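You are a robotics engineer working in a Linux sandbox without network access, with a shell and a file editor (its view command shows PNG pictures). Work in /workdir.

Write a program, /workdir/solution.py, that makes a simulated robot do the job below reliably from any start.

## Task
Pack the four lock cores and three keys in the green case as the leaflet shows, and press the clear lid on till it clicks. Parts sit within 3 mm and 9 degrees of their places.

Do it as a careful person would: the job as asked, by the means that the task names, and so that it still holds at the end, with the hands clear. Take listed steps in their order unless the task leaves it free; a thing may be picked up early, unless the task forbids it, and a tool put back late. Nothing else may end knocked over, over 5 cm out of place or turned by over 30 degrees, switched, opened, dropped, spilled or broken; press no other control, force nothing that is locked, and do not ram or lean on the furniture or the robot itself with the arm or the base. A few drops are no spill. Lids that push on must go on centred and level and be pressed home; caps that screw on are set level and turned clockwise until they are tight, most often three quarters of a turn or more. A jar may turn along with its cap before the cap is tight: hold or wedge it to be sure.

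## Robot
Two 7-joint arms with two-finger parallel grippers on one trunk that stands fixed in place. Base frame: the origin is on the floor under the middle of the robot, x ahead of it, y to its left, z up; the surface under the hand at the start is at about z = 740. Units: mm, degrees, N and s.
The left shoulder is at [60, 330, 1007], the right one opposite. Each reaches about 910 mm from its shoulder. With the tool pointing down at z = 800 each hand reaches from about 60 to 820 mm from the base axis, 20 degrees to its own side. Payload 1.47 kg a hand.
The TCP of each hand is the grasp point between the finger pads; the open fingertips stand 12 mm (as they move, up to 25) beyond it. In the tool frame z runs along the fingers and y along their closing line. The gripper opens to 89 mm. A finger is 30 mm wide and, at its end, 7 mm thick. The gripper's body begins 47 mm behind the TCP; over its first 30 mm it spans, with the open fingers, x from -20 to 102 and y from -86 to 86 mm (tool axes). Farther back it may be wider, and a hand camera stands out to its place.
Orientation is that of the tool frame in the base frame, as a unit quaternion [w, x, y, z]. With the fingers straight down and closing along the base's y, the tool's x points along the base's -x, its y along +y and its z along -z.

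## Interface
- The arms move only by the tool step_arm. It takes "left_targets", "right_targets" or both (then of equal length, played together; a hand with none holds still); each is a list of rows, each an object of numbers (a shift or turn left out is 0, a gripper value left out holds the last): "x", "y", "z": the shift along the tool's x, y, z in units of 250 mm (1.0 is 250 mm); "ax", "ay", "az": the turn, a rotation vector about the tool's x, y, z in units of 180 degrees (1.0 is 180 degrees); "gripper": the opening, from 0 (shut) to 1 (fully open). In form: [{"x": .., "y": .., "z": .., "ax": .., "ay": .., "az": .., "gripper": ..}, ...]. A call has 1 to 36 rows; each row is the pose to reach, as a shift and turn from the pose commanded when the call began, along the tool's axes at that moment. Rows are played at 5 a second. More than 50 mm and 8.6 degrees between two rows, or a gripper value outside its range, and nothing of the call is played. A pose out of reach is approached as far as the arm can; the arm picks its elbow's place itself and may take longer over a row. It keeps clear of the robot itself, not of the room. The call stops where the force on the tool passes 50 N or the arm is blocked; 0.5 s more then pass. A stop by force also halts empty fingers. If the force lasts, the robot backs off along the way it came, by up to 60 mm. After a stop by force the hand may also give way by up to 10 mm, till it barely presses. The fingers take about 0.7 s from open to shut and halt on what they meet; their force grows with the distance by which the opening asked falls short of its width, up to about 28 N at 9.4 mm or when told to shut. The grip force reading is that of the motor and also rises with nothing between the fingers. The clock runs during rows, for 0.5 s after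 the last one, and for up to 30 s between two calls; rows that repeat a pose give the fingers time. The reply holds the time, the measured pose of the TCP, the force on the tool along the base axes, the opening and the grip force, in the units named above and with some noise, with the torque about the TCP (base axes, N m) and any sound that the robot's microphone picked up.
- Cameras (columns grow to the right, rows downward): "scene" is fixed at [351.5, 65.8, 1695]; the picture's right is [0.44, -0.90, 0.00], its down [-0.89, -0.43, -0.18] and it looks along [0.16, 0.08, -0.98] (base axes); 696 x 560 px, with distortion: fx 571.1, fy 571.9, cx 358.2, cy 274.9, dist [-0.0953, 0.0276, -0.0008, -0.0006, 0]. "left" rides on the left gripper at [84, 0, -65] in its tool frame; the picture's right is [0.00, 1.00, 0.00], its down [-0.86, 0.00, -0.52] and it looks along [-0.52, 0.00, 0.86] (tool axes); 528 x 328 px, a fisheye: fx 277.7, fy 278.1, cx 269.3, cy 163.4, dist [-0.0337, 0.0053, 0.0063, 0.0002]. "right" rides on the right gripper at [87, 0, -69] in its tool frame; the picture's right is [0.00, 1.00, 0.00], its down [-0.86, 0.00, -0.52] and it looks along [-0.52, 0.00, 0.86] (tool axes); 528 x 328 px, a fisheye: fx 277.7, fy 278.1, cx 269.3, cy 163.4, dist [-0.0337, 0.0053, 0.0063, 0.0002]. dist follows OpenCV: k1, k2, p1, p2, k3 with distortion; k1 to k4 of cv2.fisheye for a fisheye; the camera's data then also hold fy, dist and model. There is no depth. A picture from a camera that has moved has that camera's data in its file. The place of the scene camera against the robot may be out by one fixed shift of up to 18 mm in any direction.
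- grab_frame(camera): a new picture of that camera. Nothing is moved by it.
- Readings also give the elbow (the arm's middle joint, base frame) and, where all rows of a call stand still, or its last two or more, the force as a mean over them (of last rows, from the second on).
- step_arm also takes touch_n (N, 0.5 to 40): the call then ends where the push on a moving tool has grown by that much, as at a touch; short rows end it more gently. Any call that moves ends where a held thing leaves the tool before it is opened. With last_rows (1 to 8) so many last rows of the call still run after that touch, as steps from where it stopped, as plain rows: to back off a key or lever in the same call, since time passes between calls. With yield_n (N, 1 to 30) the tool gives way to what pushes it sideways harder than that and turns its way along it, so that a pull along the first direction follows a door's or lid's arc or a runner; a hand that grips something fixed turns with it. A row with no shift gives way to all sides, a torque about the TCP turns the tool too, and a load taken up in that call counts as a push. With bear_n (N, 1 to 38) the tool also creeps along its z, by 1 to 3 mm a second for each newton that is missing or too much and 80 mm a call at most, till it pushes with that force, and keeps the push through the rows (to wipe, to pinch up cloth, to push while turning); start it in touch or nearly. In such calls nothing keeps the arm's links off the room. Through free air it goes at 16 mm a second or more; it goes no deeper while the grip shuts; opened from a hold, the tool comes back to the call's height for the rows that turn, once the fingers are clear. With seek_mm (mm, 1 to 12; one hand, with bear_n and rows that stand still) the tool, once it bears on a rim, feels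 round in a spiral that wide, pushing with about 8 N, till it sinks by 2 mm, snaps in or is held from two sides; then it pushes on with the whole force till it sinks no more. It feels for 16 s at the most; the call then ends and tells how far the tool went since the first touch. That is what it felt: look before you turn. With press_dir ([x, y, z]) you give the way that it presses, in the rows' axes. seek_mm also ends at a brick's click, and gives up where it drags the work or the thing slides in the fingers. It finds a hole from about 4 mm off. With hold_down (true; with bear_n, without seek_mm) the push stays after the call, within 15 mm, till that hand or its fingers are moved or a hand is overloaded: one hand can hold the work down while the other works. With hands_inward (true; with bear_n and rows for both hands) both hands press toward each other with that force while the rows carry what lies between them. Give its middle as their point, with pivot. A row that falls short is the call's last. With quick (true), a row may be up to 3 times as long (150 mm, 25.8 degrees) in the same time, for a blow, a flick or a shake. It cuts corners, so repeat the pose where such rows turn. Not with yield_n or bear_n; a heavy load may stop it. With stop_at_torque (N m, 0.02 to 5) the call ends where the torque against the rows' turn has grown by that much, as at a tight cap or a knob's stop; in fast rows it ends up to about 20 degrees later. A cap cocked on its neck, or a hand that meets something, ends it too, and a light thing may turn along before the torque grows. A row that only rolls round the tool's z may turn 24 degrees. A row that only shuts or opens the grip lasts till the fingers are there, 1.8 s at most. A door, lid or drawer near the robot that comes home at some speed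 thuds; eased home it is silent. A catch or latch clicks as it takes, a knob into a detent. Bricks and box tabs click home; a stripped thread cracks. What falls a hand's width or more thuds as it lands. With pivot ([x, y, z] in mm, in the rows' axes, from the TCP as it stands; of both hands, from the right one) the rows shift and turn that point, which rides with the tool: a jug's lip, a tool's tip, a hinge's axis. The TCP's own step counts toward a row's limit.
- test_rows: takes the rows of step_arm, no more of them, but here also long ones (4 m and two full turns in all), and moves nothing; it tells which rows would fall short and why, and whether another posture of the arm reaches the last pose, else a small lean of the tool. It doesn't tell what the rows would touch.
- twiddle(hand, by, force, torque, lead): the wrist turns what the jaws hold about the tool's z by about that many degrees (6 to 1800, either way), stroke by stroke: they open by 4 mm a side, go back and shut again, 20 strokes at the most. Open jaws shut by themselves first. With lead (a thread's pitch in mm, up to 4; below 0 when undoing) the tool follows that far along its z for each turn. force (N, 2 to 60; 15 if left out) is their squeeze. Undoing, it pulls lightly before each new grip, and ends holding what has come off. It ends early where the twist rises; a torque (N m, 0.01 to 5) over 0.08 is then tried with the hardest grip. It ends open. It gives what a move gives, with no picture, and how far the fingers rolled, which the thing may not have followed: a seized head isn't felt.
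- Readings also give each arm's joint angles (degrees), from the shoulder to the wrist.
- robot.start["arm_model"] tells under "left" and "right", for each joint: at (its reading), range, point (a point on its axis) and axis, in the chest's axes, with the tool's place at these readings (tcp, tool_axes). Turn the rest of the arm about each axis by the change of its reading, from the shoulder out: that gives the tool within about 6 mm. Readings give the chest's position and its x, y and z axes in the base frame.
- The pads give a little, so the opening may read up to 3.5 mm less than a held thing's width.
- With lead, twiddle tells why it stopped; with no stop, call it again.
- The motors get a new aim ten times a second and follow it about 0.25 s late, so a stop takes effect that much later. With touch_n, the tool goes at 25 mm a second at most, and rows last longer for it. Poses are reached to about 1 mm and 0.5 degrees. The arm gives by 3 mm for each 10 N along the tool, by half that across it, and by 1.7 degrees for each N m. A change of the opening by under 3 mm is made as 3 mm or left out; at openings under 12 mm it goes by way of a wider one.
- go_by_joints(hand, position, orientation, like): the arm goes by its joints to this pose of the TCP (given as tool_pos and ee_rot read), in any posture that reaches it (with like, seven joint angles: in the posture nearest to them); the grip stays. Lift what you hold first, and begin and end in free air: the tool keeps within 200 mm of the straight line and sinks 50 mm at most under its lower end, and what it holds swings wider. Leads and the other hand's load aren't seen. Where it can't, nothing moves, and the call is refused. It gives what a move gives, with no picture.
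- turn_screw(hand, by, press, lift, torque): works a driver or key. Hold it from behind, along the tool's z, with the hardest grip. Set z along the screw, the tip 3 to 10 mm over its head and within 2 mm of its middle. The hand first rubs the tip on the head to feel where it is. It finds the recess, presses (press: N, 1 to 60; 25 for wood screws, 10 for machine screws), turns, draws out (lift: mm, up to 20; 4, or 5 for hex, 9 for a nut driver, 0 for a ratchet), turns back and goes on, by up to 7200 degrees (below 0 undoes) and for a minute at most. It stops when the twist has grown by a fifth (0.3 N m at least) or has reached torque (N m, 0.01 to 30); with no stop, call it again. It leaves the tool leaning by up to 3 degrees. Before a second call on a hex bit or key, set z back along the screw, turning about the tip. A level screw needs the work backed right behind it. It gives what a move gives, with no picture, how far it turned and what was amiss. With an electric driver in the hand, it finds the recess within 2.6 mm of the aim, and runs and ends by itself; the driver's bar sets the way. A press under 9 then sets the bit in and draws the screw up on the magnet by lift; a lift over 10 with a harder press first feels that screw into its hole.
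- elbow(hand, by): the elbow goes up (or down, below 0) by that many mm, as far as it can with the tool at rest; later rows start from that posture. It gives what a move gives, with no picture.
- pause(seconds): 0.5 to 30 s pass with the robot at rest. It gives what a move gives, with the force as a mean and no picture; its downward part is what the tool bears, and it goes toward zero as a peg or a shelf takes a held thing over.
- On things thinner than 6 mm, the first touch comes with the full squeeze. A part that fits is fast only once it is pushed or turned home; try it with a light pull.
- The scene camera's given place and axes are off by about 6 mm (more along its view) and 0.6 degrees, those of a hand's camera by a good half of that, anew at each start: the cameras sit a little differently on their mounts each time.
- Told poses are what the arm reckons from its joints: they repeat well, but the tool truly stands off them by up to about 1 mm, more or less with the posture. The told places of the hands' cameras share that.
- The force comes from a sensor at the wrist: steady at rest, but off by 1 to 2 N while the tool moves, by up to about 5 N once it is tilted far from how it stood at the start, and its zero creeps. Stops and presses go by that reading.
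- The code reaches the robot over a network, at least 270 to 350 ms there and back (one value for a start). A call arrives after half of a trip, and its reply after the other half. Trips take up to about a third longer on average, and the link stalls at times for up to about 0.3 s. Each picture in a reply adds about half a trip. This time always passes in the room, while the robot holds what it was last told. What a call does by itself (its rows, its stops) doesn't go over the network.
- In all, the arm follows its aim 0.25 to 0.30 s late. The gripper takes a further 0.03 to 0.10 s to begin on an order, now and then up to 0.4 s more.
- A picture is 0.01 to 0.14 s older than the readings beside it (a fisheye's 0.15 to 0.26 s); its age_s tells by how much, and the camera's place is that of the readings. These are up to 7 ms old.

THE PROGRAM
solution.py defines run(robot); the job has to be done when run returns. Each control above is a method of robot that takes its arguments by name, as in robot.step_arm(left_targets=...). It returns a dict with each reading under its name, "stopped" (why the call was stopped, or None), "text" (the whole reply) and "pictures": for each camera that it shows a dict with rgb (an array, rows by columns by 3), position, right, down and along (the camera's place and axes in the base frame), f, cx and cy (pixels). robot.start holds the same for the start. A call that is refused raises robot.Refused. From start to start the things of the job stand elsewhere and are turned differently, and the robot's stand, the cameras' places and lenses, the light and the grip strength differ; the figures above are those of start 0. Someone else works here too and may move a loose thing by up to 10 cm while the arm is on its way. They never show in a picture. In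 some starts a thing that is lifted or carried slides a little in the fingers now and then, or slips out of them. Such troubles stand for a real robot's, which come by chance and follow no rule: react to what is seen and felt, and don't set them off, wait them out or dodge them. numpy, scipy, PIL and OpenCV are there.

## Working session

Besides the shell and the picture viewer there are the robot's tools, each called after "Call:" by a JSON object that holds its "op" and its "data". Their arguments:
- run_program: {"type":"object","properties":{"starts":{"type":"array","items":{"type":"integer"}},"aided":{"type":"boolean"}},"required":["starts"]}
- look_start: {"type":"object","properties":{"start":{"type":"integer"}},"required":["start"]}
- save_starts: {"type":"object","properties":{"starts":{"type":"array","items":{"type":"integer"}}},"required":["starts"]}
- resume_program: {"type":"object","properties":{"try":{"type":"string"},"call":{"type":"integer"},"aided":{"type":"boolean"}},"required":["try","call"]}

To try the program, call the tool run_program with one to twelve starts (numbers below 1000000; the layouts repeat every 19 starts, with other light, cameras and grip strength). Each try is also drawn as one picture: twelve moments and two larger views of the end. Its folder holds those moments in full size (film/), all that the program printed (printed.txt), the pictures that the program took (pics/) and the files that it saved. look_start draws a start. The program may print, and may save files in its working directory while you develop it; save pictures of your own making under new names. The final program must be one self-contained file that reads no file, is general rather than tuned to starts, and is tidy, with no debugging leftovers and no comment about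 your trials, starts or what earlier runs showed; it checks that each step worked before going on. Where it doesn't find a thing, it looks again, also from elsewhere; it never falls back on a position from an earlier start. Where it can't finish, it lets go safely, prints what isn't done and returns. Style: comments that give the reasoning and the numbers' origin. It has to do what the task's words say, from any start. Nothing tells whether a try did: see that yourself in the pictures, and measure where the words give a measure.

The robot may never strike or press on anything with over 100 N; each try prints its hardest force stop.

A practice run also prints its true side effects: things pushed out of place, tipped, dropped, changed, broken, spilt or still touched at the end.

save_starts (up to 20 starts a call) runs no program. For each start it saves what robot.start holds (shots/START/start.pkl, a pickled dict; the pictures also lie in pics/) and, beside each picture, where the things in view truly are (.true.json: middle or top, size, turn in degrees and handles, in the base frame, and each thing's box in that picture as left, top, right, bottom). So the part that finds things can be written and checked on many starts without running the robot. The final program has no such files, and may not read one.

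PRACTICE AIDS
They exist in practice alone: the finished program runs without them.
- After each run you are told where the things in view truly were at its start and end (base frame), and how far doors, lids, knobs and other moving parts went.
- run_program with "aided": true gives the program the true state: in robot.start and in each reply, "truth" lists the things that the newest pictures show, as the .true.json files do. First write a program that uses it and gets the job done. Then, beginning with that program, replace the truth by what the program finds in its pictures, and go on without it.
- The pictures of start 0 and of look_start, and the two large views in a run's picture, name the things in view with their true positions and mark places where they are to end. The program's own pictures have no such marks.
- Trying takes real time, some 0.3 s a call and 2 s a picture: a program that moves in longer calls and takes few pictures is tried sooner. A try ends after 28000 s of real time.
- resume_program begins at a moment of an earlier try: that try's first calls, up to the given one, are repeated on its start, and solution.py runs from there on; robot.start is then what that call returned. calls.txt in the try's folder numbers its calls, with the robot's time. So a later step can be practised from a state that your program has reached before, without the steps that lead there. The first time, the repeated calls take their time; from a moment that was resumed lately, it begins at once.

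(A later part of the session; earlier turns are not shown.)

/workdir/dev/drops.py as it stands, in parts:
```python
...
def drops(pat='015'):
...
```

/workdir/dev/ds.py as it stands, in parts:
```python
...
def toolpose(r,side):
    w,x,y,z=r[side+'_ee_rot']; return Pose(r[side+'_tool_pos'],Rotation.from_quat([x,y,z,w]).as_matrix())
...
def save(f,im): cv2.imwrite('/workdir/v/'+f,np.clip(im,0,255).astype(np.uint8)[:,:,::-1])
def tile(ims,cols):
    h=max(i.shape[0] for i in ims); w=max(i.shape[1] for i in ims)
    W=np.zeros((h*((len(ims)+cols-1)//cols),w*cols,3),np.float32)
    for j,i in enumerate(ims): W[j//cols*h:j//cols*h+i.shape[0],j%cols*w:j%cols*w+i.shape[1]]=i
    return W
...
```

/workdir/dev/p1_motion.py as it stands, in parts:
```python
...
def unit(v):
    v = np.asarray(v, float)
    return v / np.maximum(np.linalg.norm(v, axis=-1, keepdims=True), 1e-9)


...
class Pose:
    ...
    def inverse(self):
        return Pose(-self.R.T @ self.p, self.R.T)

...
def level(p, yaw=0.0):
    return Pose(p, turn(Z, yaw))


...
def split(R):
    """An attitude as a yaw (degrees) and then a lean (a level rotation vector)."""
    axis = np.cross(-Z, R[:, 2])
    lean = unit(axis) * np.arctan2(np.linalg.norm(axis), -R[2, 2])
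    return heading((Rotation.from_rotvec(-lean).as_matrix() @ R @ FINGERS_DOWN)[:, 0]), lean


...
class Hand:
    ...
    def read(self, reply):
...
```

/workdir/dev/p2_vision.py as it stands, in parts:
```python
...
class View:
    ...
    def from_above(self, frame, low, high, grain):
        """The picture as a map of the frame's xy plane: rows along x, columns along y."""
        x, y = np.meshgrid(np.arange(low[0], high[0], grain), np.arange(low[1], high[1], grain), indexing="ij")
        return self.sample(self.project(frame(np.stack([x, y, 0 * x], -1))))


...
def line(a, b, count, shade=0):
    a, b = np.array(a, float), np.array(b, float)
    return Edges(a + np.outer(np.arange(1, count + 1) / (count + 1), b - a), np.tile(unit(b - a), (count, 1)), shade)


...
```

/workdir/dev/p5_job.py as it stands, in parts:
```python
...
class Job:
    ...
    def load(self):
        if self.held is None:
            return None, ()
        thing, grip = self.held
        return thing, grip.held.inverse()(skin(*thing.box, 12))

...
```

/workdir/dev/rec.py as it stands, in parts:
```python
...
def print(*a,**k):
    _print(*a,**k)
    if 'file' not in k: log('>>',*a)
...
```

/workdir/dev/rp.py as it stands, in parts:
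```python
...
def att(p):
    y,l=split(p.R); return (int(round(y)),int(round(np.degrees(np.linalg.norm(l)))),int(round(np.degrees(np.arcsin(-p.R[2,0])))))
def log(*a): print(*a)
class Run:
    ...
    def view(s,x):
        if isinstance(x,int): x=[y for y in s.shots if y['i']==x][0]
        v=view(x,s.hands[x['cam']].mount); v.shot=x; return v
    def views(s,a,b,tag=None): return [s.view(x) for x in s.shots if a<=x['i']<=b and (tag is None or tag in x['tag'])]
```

View /workdir/v/a.png

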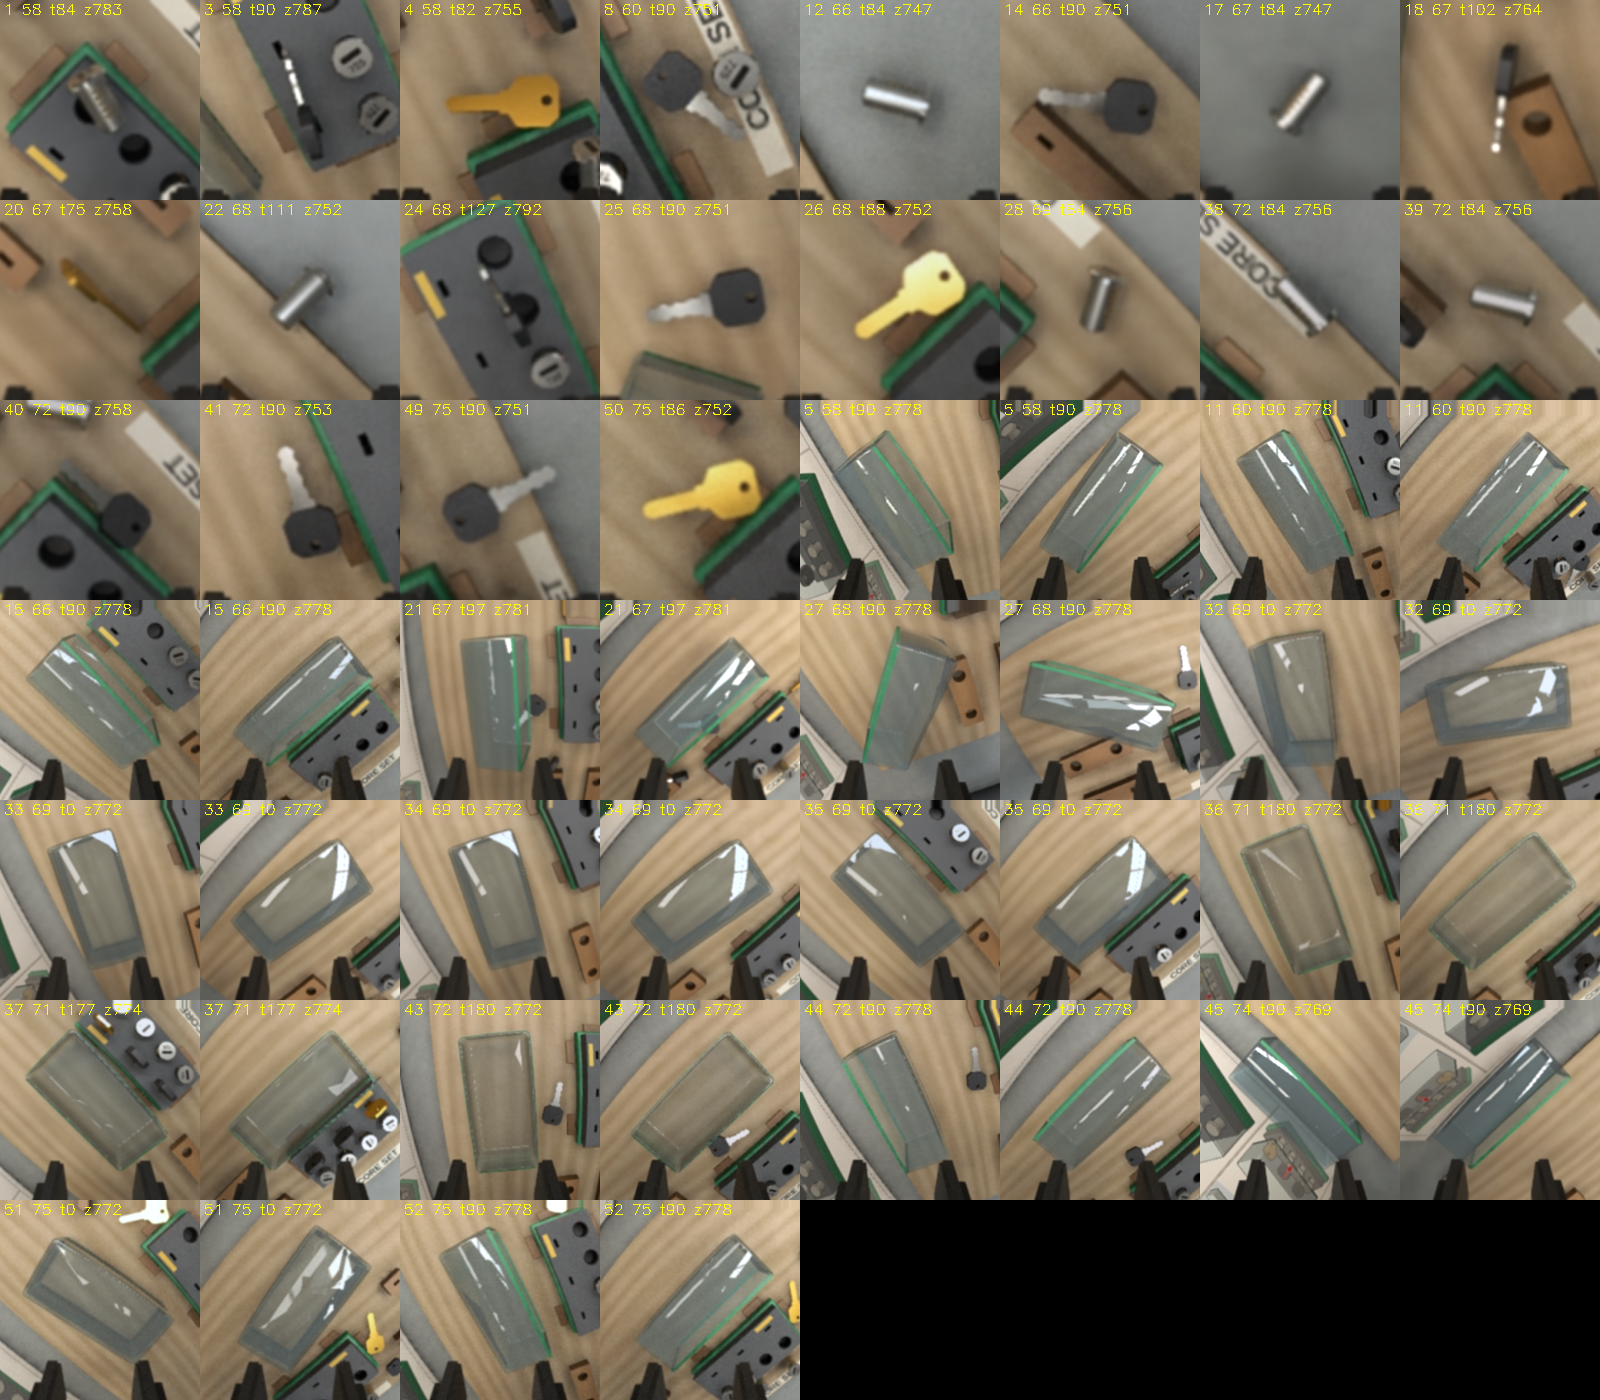

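```bash
cd /workdir/dev; grep -B3 -A3 "\*\* step_arm stopped" ../runs/015*/log.txt | grep -v trouble | sed 's/.*runs.015_start//; s/log.txt//' | cut -c1-110; grep -h "DROP lid" ../runs/015*/log.txt | cut -c10-140; grep -B3 -A3 "not where" ../runs/015_start71/log.txt | cut -c1-160
```

```text
66/-[316|459] hover
66/-[318|464] gripped 2.4 24.5 [-0.6 -0.3 -0.1] off [-0.3  0.4 -0.1]
66/-[320|465] in hand
66/:[321|467] ** step_arm stopped in row 4 (right hand): the held thing left the tool; the commanded pose is n
66/-[322|467] plan lid right final True cost 6.5 pick (70, 25, 25) place (90, 25, 25) goal [ 0.  0. 32.]
66/-[332|491] measured [ 0.3 -0.4  0. ] [ 779.7 -106.2  796. ] 1.8
--
69/-[317|459] hover
69/-[319|464] gripped 5.0 26.4 [ 0.1 -0.1 -0.1] off [0.2 0.8 0. ]
69/-[321|465] in hand
69/:[322|468] ** step_arm stopped in row 4 (left hand): the held thing left the tool; the commanded pose is no
69/-[325|473] plan brass key right final True cost 2.2 pick (90, 3, 0) place (90, 0, 0) goal [ 14.8 -38.1  27.
69/-[334|486] measured [0.6 0.6 0.3] [ 572.1 -166.3  797.3] 0.0
--
72/-[473|699] hover
72/-[475|705] gripped 59.1 21.1 [-0.4  0.   0.5] off [ 0.2 -0.4  0.4]
72/-[477|706] in hand
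72/:[478|709] ** step_arm stopped in row 4 (right hand): the held thing left the tool; the commanded pose is n
72/-[479|709] plan lid right final True cost 0.0 pick (91, 0, 0) place (90, 0, 0) goal [ 0.  0. 32.]
72/-[488|731] measured [-5.   1.4  0.4] [646.5 -73.5 797.7] 2.9
 DROP lid [731.0, -17.0, 778.0] -81.0 90 from [662. -23. 873.] rel [140.  13.   2.]
 DROP lid [624.0, -17.0, 778.0] 95.0 90 from [540. -30. 873.] rel [84. 13.  2.]
 DROP lid [711.0, -132.0, 778.0] -93.0 90 from [ 640. -133.  872.] rel [71. -2.  2.]
 DROP lid [727.0, -71.0, 781.0] 89.0 97 from [638. -82. 873.] rel [88.  8.  5.]
 DROP lid [684.0, 39.0, 778.0] 48.0 90 from [708.  -2. 873.] rel [ 94. 119.   2.]
 DROP lid [686.0, 22.0, 772.0] 74.0 0 from [688.  22. 868.] rel [146.  52.  -4.]
 DROP lid [670.0, 21.0, 772.0] 82.0 0 from [644.   7. 874.] rel [130.  51.  -4.]
 DROP lid [645.0, 8.0, 772.0] 82.0 0 from [605.  -5. 873.] rel [105.  38.  -4.]
 DROP lid [614.0, -6.0, 772.0] 88.0 0 from [582. -16. 873.] rel [74. 24. -4.]
 DROP lid [656.0, -12.0, 772.0] 87.0 180 from [539. -31. 873.] rel [116.  18.  -4.]
 DROP lid [603.0, -24.0, 774.0] 88.0 177 from [562. -26. 873.] rel [63.  6. -2.]
 DROP lid [652.0, -76.0, 772.0] -89.0 180 from [539. -79. 874.] rel [113.   3.  -4.]
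 DROP lid [678.0, -73.0, 778.0] -90.0 90 from [583. -77. 875.] rel [139.   6.   2.]
 DROP lid [744.0, 116.0, 769.0] 90.0 90 from [679. 113. 874.] rel [204.  96.  -7.]
 DROP lid [681.0, -135.0, 772.0] -81.0 0 from [ 651. -115.  873.] rel [ 91. -55.  -4.]
 DROP lid [673.0, -91.0, 778.0] -89.0 90 from [590. -80. 873.] rel [ 83. -11.   2.]
[77|101] stock [('lid', [660, 106, 772], 1), ('core', [476, 51, 762], 1), ('core', [463, 223, 754], 1), ('core', [467, 144, 762], 1), ('core', [535, 180, 762], 
[80|116] plan lock core right final True cost 3.8 pick (-105, 0, 0) place (-120, 0, 0) goal [-12.  42.  16.]
[89|130] >> the lock core is not where it was; trying again
[124|166] stock [('lid', [661, 106, 772], 1), ('core', [467, 144, 762], 1), ('core', [533, 180, 762], 1), ('core', [473, 51, 762], 1), ('core', [466, 223, 754],
[125|166] plan lock core left final True cost 3.7 pick (-105, 0, 0) place (-120, 0, 0) goal [-12.  42.  16.]
[134|192] measured [-1.9  0.   0.5] [463.7 223.1 767.5] 0.0
```

```bash
cd /workdir/dev; cat > t_3.py <<'E'
from drops import *
D=drops(); ims=[]
for k,z in ((25,752),(14,752),(26,753.5),(50,753.5)):
    d=D[k]; V=[d['run'].view(x) for x in d['near']]
    best=max(V,key=lambda v:unit(v.camera.p-d['c'])[2])
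    f=level((*d['c'][:2],z),d['yaw']); im,_=best.from_above(f,(-30,-30),(30,30),1/6.5); im=np.clip(im*1.1,0,255).astype(np.uint8).copy()
    for t in range(-30,31,5):
        p=int((t+30)*6.5); cv2.line(im,(p,0),(p,8 if t%10 else 16),(255,0,0)); cv2.line(im,(0,p),(8 if t%10 else 16,p),(255,0,0))
    ims.append(im)
save('a.png',tile(ims,4))
for k,d in enumerate(D):
    if d['name']!='lid' and not(abs(d['c'][2]-773)<1) and d['tilt']>3: print(k,d['name'][:5],int(np.linalg.norm(d['far'][0]['tool'].p[:2]-d['c'][:2])),len(d['far']),len(d['near']),end='; ')
E
python3 t_3.py; grep -h "DROP [bfm]" ../runs/015*/log.txt | python3 -c "
import sys,re,numpy as np
o=[]
for l in sys.stdin:
    m=re.search(r'DROP (\S+) (\[.*?\]) \S+ (\S+) from \[(.*?)\]',l)
    if m and float(m[3])>10: o.append((m[1][0],int(np.linalg.norm(np.array(eval(m[2]))[:2]-np.array(m[4].split(),float)[:2]))))
print(sorted(o))"
```

```text
1 match 74 2 4; 3 black 53 2 4; 4 fitti 90 2 4; 8 black 62 2 4; 12 match 50 2 4; 14 black 120 2 4; 17 match 159 2 4; 18 black 77 2 4; 20 fitti 131 2 4; 22 match 77 2 4; 24 black 74 2 4; 25 black 107 2 4; 26 fitti 114 2 4; 28 match 66 2 4; 38 match 51 2 4; 39 match 100 2 4; 40 black 139 2 4; 41 black 66 2 4; 49 black 101 2 4; 50 fitti 99 2 4; [('b', 5), ('b', 23), ('b', 35), ('b', 39), ('b', 54), ('b', 60), ('b', 64), ('b', 70), ('b', 73), ('b', 73), ('f', 21), ('f', 27), ('f', 42), ('f', 58), ('m', 7), ('m', 23), ('m', 25), ('m', 34), ('m', 45), ('m', 79), ('m', 110)]
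```

View /workdir/v/a.png

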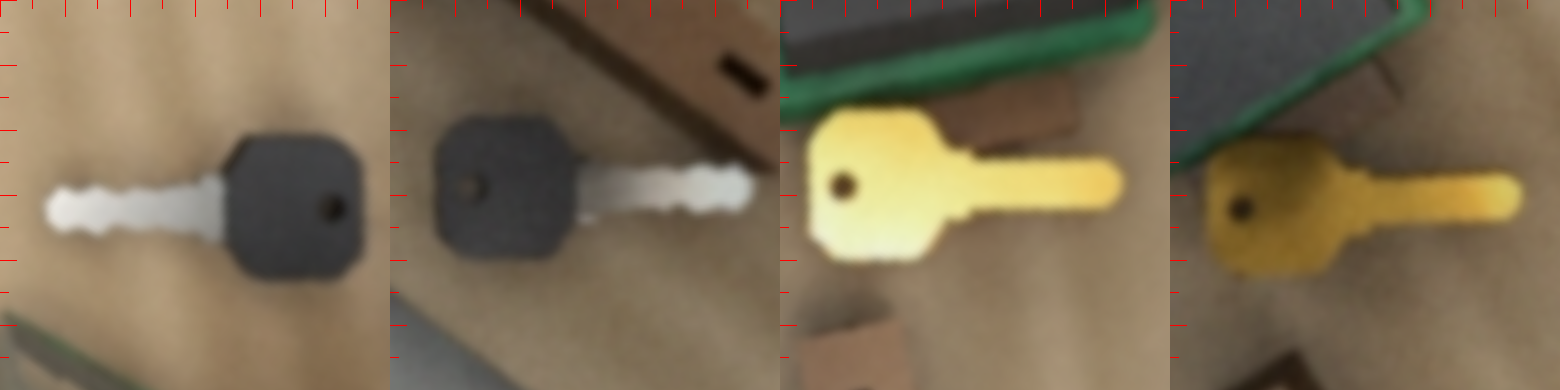

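```bash
cd /workdir/dev; cat > t_4.py <<'E'
from rp import *
r=Run('015_start58'); V=[v for v in r.views(0,80,'calibrate') if v.shot['cam']=='right'][1:]+[v for v in r.views(0,80,'sweep') if v.shot['cam']=='right'][:2]; c=r.hands['right'].case; ims=[]
for v,z in ((V[0],755),(V[3],755),(V[4],755),(V[5],755)):
    im,_=v.from_above(level((*c.p[:2],z),c.yaw),(-50,-85),(50,85),1/4.5); im=np.clip(im*1.2,0,255).astype(np.uint8).copy()
    for t in range(-80,81,10): cv2.line(im,(int((t+85)*4.5),0),(int((t+85)*4.5),450),(255,255*(t==0),0))
    for t in range(-40,41,10): cv2.line(im,(0,int((t+50)*4.5)),(765,int((t+50)*4.5)),(255,255*(t==0),0))
    ims.append(im); print((v.camera.p-c.p).round())
save('a.png',tile(ims,2))
v=[v for v in r.views(0,80,'sweep') if v.shot['cam']=='right'][0]
im,s=v.from_above(level((0,r.room.board.p[1],740)),(150,-10),(500,10),2); print(r.room.board.p,[(150+2*i,int(g)) for i,g in enumerate(im.mean((1,2))) if i%6==0 and s[i].all()])
E
python3 t_4.py
```

```text
[  0.  19. 174.]
[ -3. -74. 157.]
[ 21. -18. 245.]
[  23. -127.  246.]
[640.64082899 -29.27146987 749.        ] [(198, 12), (210, 12), (222, 11), (234, 10), (246, 119), (258, 118), (270, 118), (282, 118), (294, 119), (306, 119), (318, 118), (330, 116), (342, 118), (354, 118), (366, 116), (378, 116), (390, 116), (402, 115), (414, 115), (426, 116), (438, 116), (450, 116), (462, 117), (474, 117), (486, 117), (498, 109)]
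```

View /workdir/v/a.png

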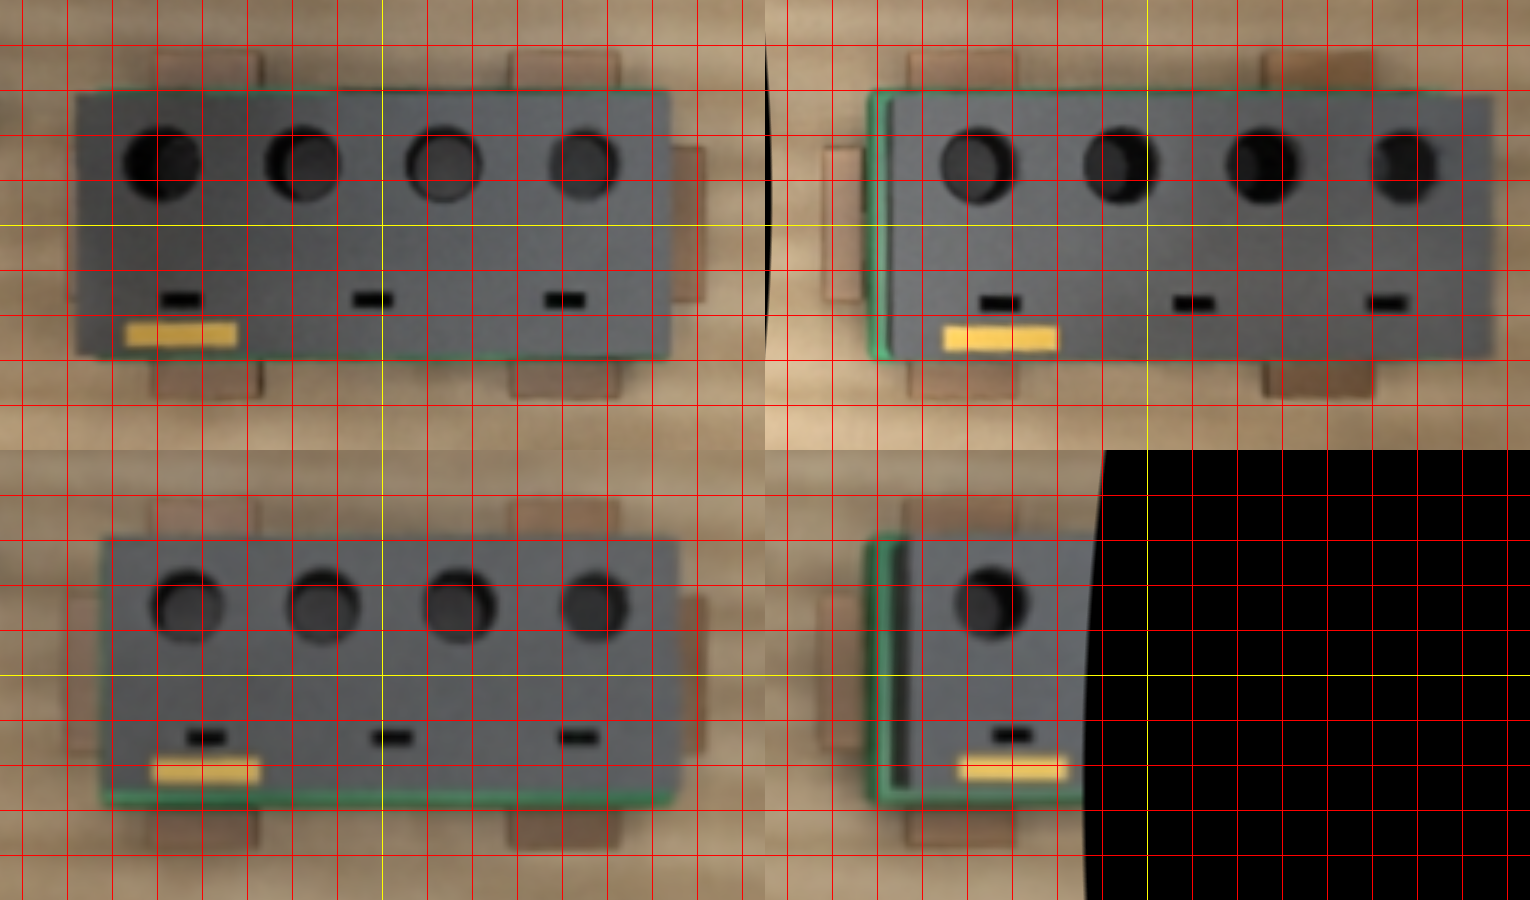

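```bash
cd /workdir/dev; cat > t_5.py <<'E'
from rp import *
n=0
for d in sorted(glob.glob('/workdir/runs/01[345]*')):
    L=lg.load(d); last=None; ref=None
    for i,(nm,a,r) in enumerate(L):
        if nm!='grab_frame':
            if 'left_tool_pos' in r: last=r
            continue
        c=a['camera']
        if c=='scene': continue
        if last[c+'_finger_force']<10 or last[c+'_gripper_width']<1: ref=None; continue
        tool=toolpose(last,c); T=[(np.linalg.norm(np.array(t['centre'])-tool((0,0,28))),k) for k,t in enumerate(r['truth'])]
        t=r['truth'][min(T)[1]]; q=tool.inverse()(t['centre'])
        if min(T)[0]>40: continue
        if ref is None: ref=(q,t['tilt'],t['yaw']-split(tool.R)[0]); n+=1; continue
        if np.linalg.norm(q-ref[0])>2 or abs(t['tilt']-ref[1])>4: print(d[-11:],i,r['tag'][2],t['name'][:7],'q0',ref[0].round(),'d',(q-ref[0]).round(1),'tilt',ref[1],t['tilt'],att(tool))
print(n)
E
python3 t_5.py; grep -l "poke 0 0 False" ../runs/014*/log.txt
```

```text
013_start44 180 pick matched q0 [-0. -0. 30.] d [ 0.5 -0.1  3.4] tilt 1 1 (-90, 0, 0)
013_start44 184 aim_at_case matched q0 [-0. -0. 30.] d [ 0.2 -0.2  3.5] tilt 1 1 (-90, 0, 0)
014_start48 103 aim_at_case matched q0 [ 0.  0. 30.] d [ 0.4 -0.3  2.1] tilt 1 1 (135, 0, 0)
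176
../runs/014_start46/log.txt
../runs/014_start48/log.txt
```

```bash
cd /workdir/dev; cat > t_6.py <<'E'
from rp import *
import re
rows=[]
for d in sorted(glob.glob('/workdir/runs/01[34]*')):
    if len(open(d+'/log.txt').read())<1500: continue
    L=lg.load(d); o=[]
    for l in open(d+'/log.txt'):
        m=re.match(r'\[(\d+)\|\d+\] measured \[.*?\] \[(.*?)\]',l)
        if m:
            p=np.array(m[2].split(),float); T=L[int(m[1])][2]['truth']; t=min(T,key=lambda t:np.linalg.norm(np.array(t['centre'])-p+[0,0,15]))
            if t['tilt']<10: o.append('%s%+.0f%+.0f'%(t['name'][0],*(p-t['centre'])[:2]))
    print(d[-2:],' '.join(o))
E
python3 t_6.py;  grep -B4 "poke 0 0 False" ../runs/014_start4[68]/log.txt | cut -c29-120 | grep -v "in hand\|lifted"
```

```text
40 m-0-1 m-0-0 m-1-0
42 m-1+1 m-1+1 m-0+1
43 m+1-1 m+0-1 m+0+1 m-0+1 b-2+1 b-2+1 f-2+1 c+0-1 c+0-0 c+0-2 c+0-1
44 m+0-0 m+0+0 m+0+0 m+0-0 b-2+0 b-2+0 f-1+0 c+0+0
38 m-0+0 m-1+0 m+0+0
40 m-0-1 m-1-0 m-1-0 m-1-0 b-3+1 b-2+1 f-2+1
41 m-0-0 m+0-0 m-0+0 m-0+1 b-2+1 b-2+1 f-2+2
42 m-1+1 m-0+1 m-0+1 m-0-2
43 m+1-1 m+0-1
46 m+0+0 m+1+0 m+2-0 m+1-0 b-0+0 b-0+0 f-0+0 c+1+0
47 m-1+1 m-0-0 m-1+0 m-1+0 b-2-0 b-2-0 f-2+0
48 m+0-0 m-0+0 m-0-1 m-0-0 b-2-0 b-2-1 f-2-1 c-0-0
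50 m+0+0 m-0+0 m-0-0 m-0+1 b-2+0 b-2+0 f-2-0
51 m+0-0 m+0-0 m-0-0 m-1-0 b-2-0 b-2+0 f-0+1 f-1+0 f+0+1 f+1+1
[396|553] gripped 2.3 17.9 [-0.5  0.5  0.7] off [-0.3  0.3 -0.3]
[405|562] case [ 0.7 -0.1 -0.2] 0.22 0.9
[409|570] poke 0 0 False 1.2 of 21.0 [-1.   0.6  0.5] stopped in row 9 (right hand): the for

[440|613] gripped 58.8 20.9 [0.1 0.8 0.6] off [ 0.4 -2.1 -0.5]
[449|622] case [-0.5  0.2 -0.4] -0.3 0.5
[453|630] poke 0 0 False 2.7 of 15.0 [-0.1 -0.3  0.6] stopped in row 10 (right hand): the fo

[171|255] gripped 16.8 27.9 [-0.3 -0.1 -0.3] off [ 0.2 -0.4  0.9]
[180|265] case [ 0.2 -0.  -0.3] -0.03 0.89
[184|274] poke 0 0 False 1.7 of 11.0 [ 0.   0.1 -0.5] stopped in row 10 (right hand): the fo
```

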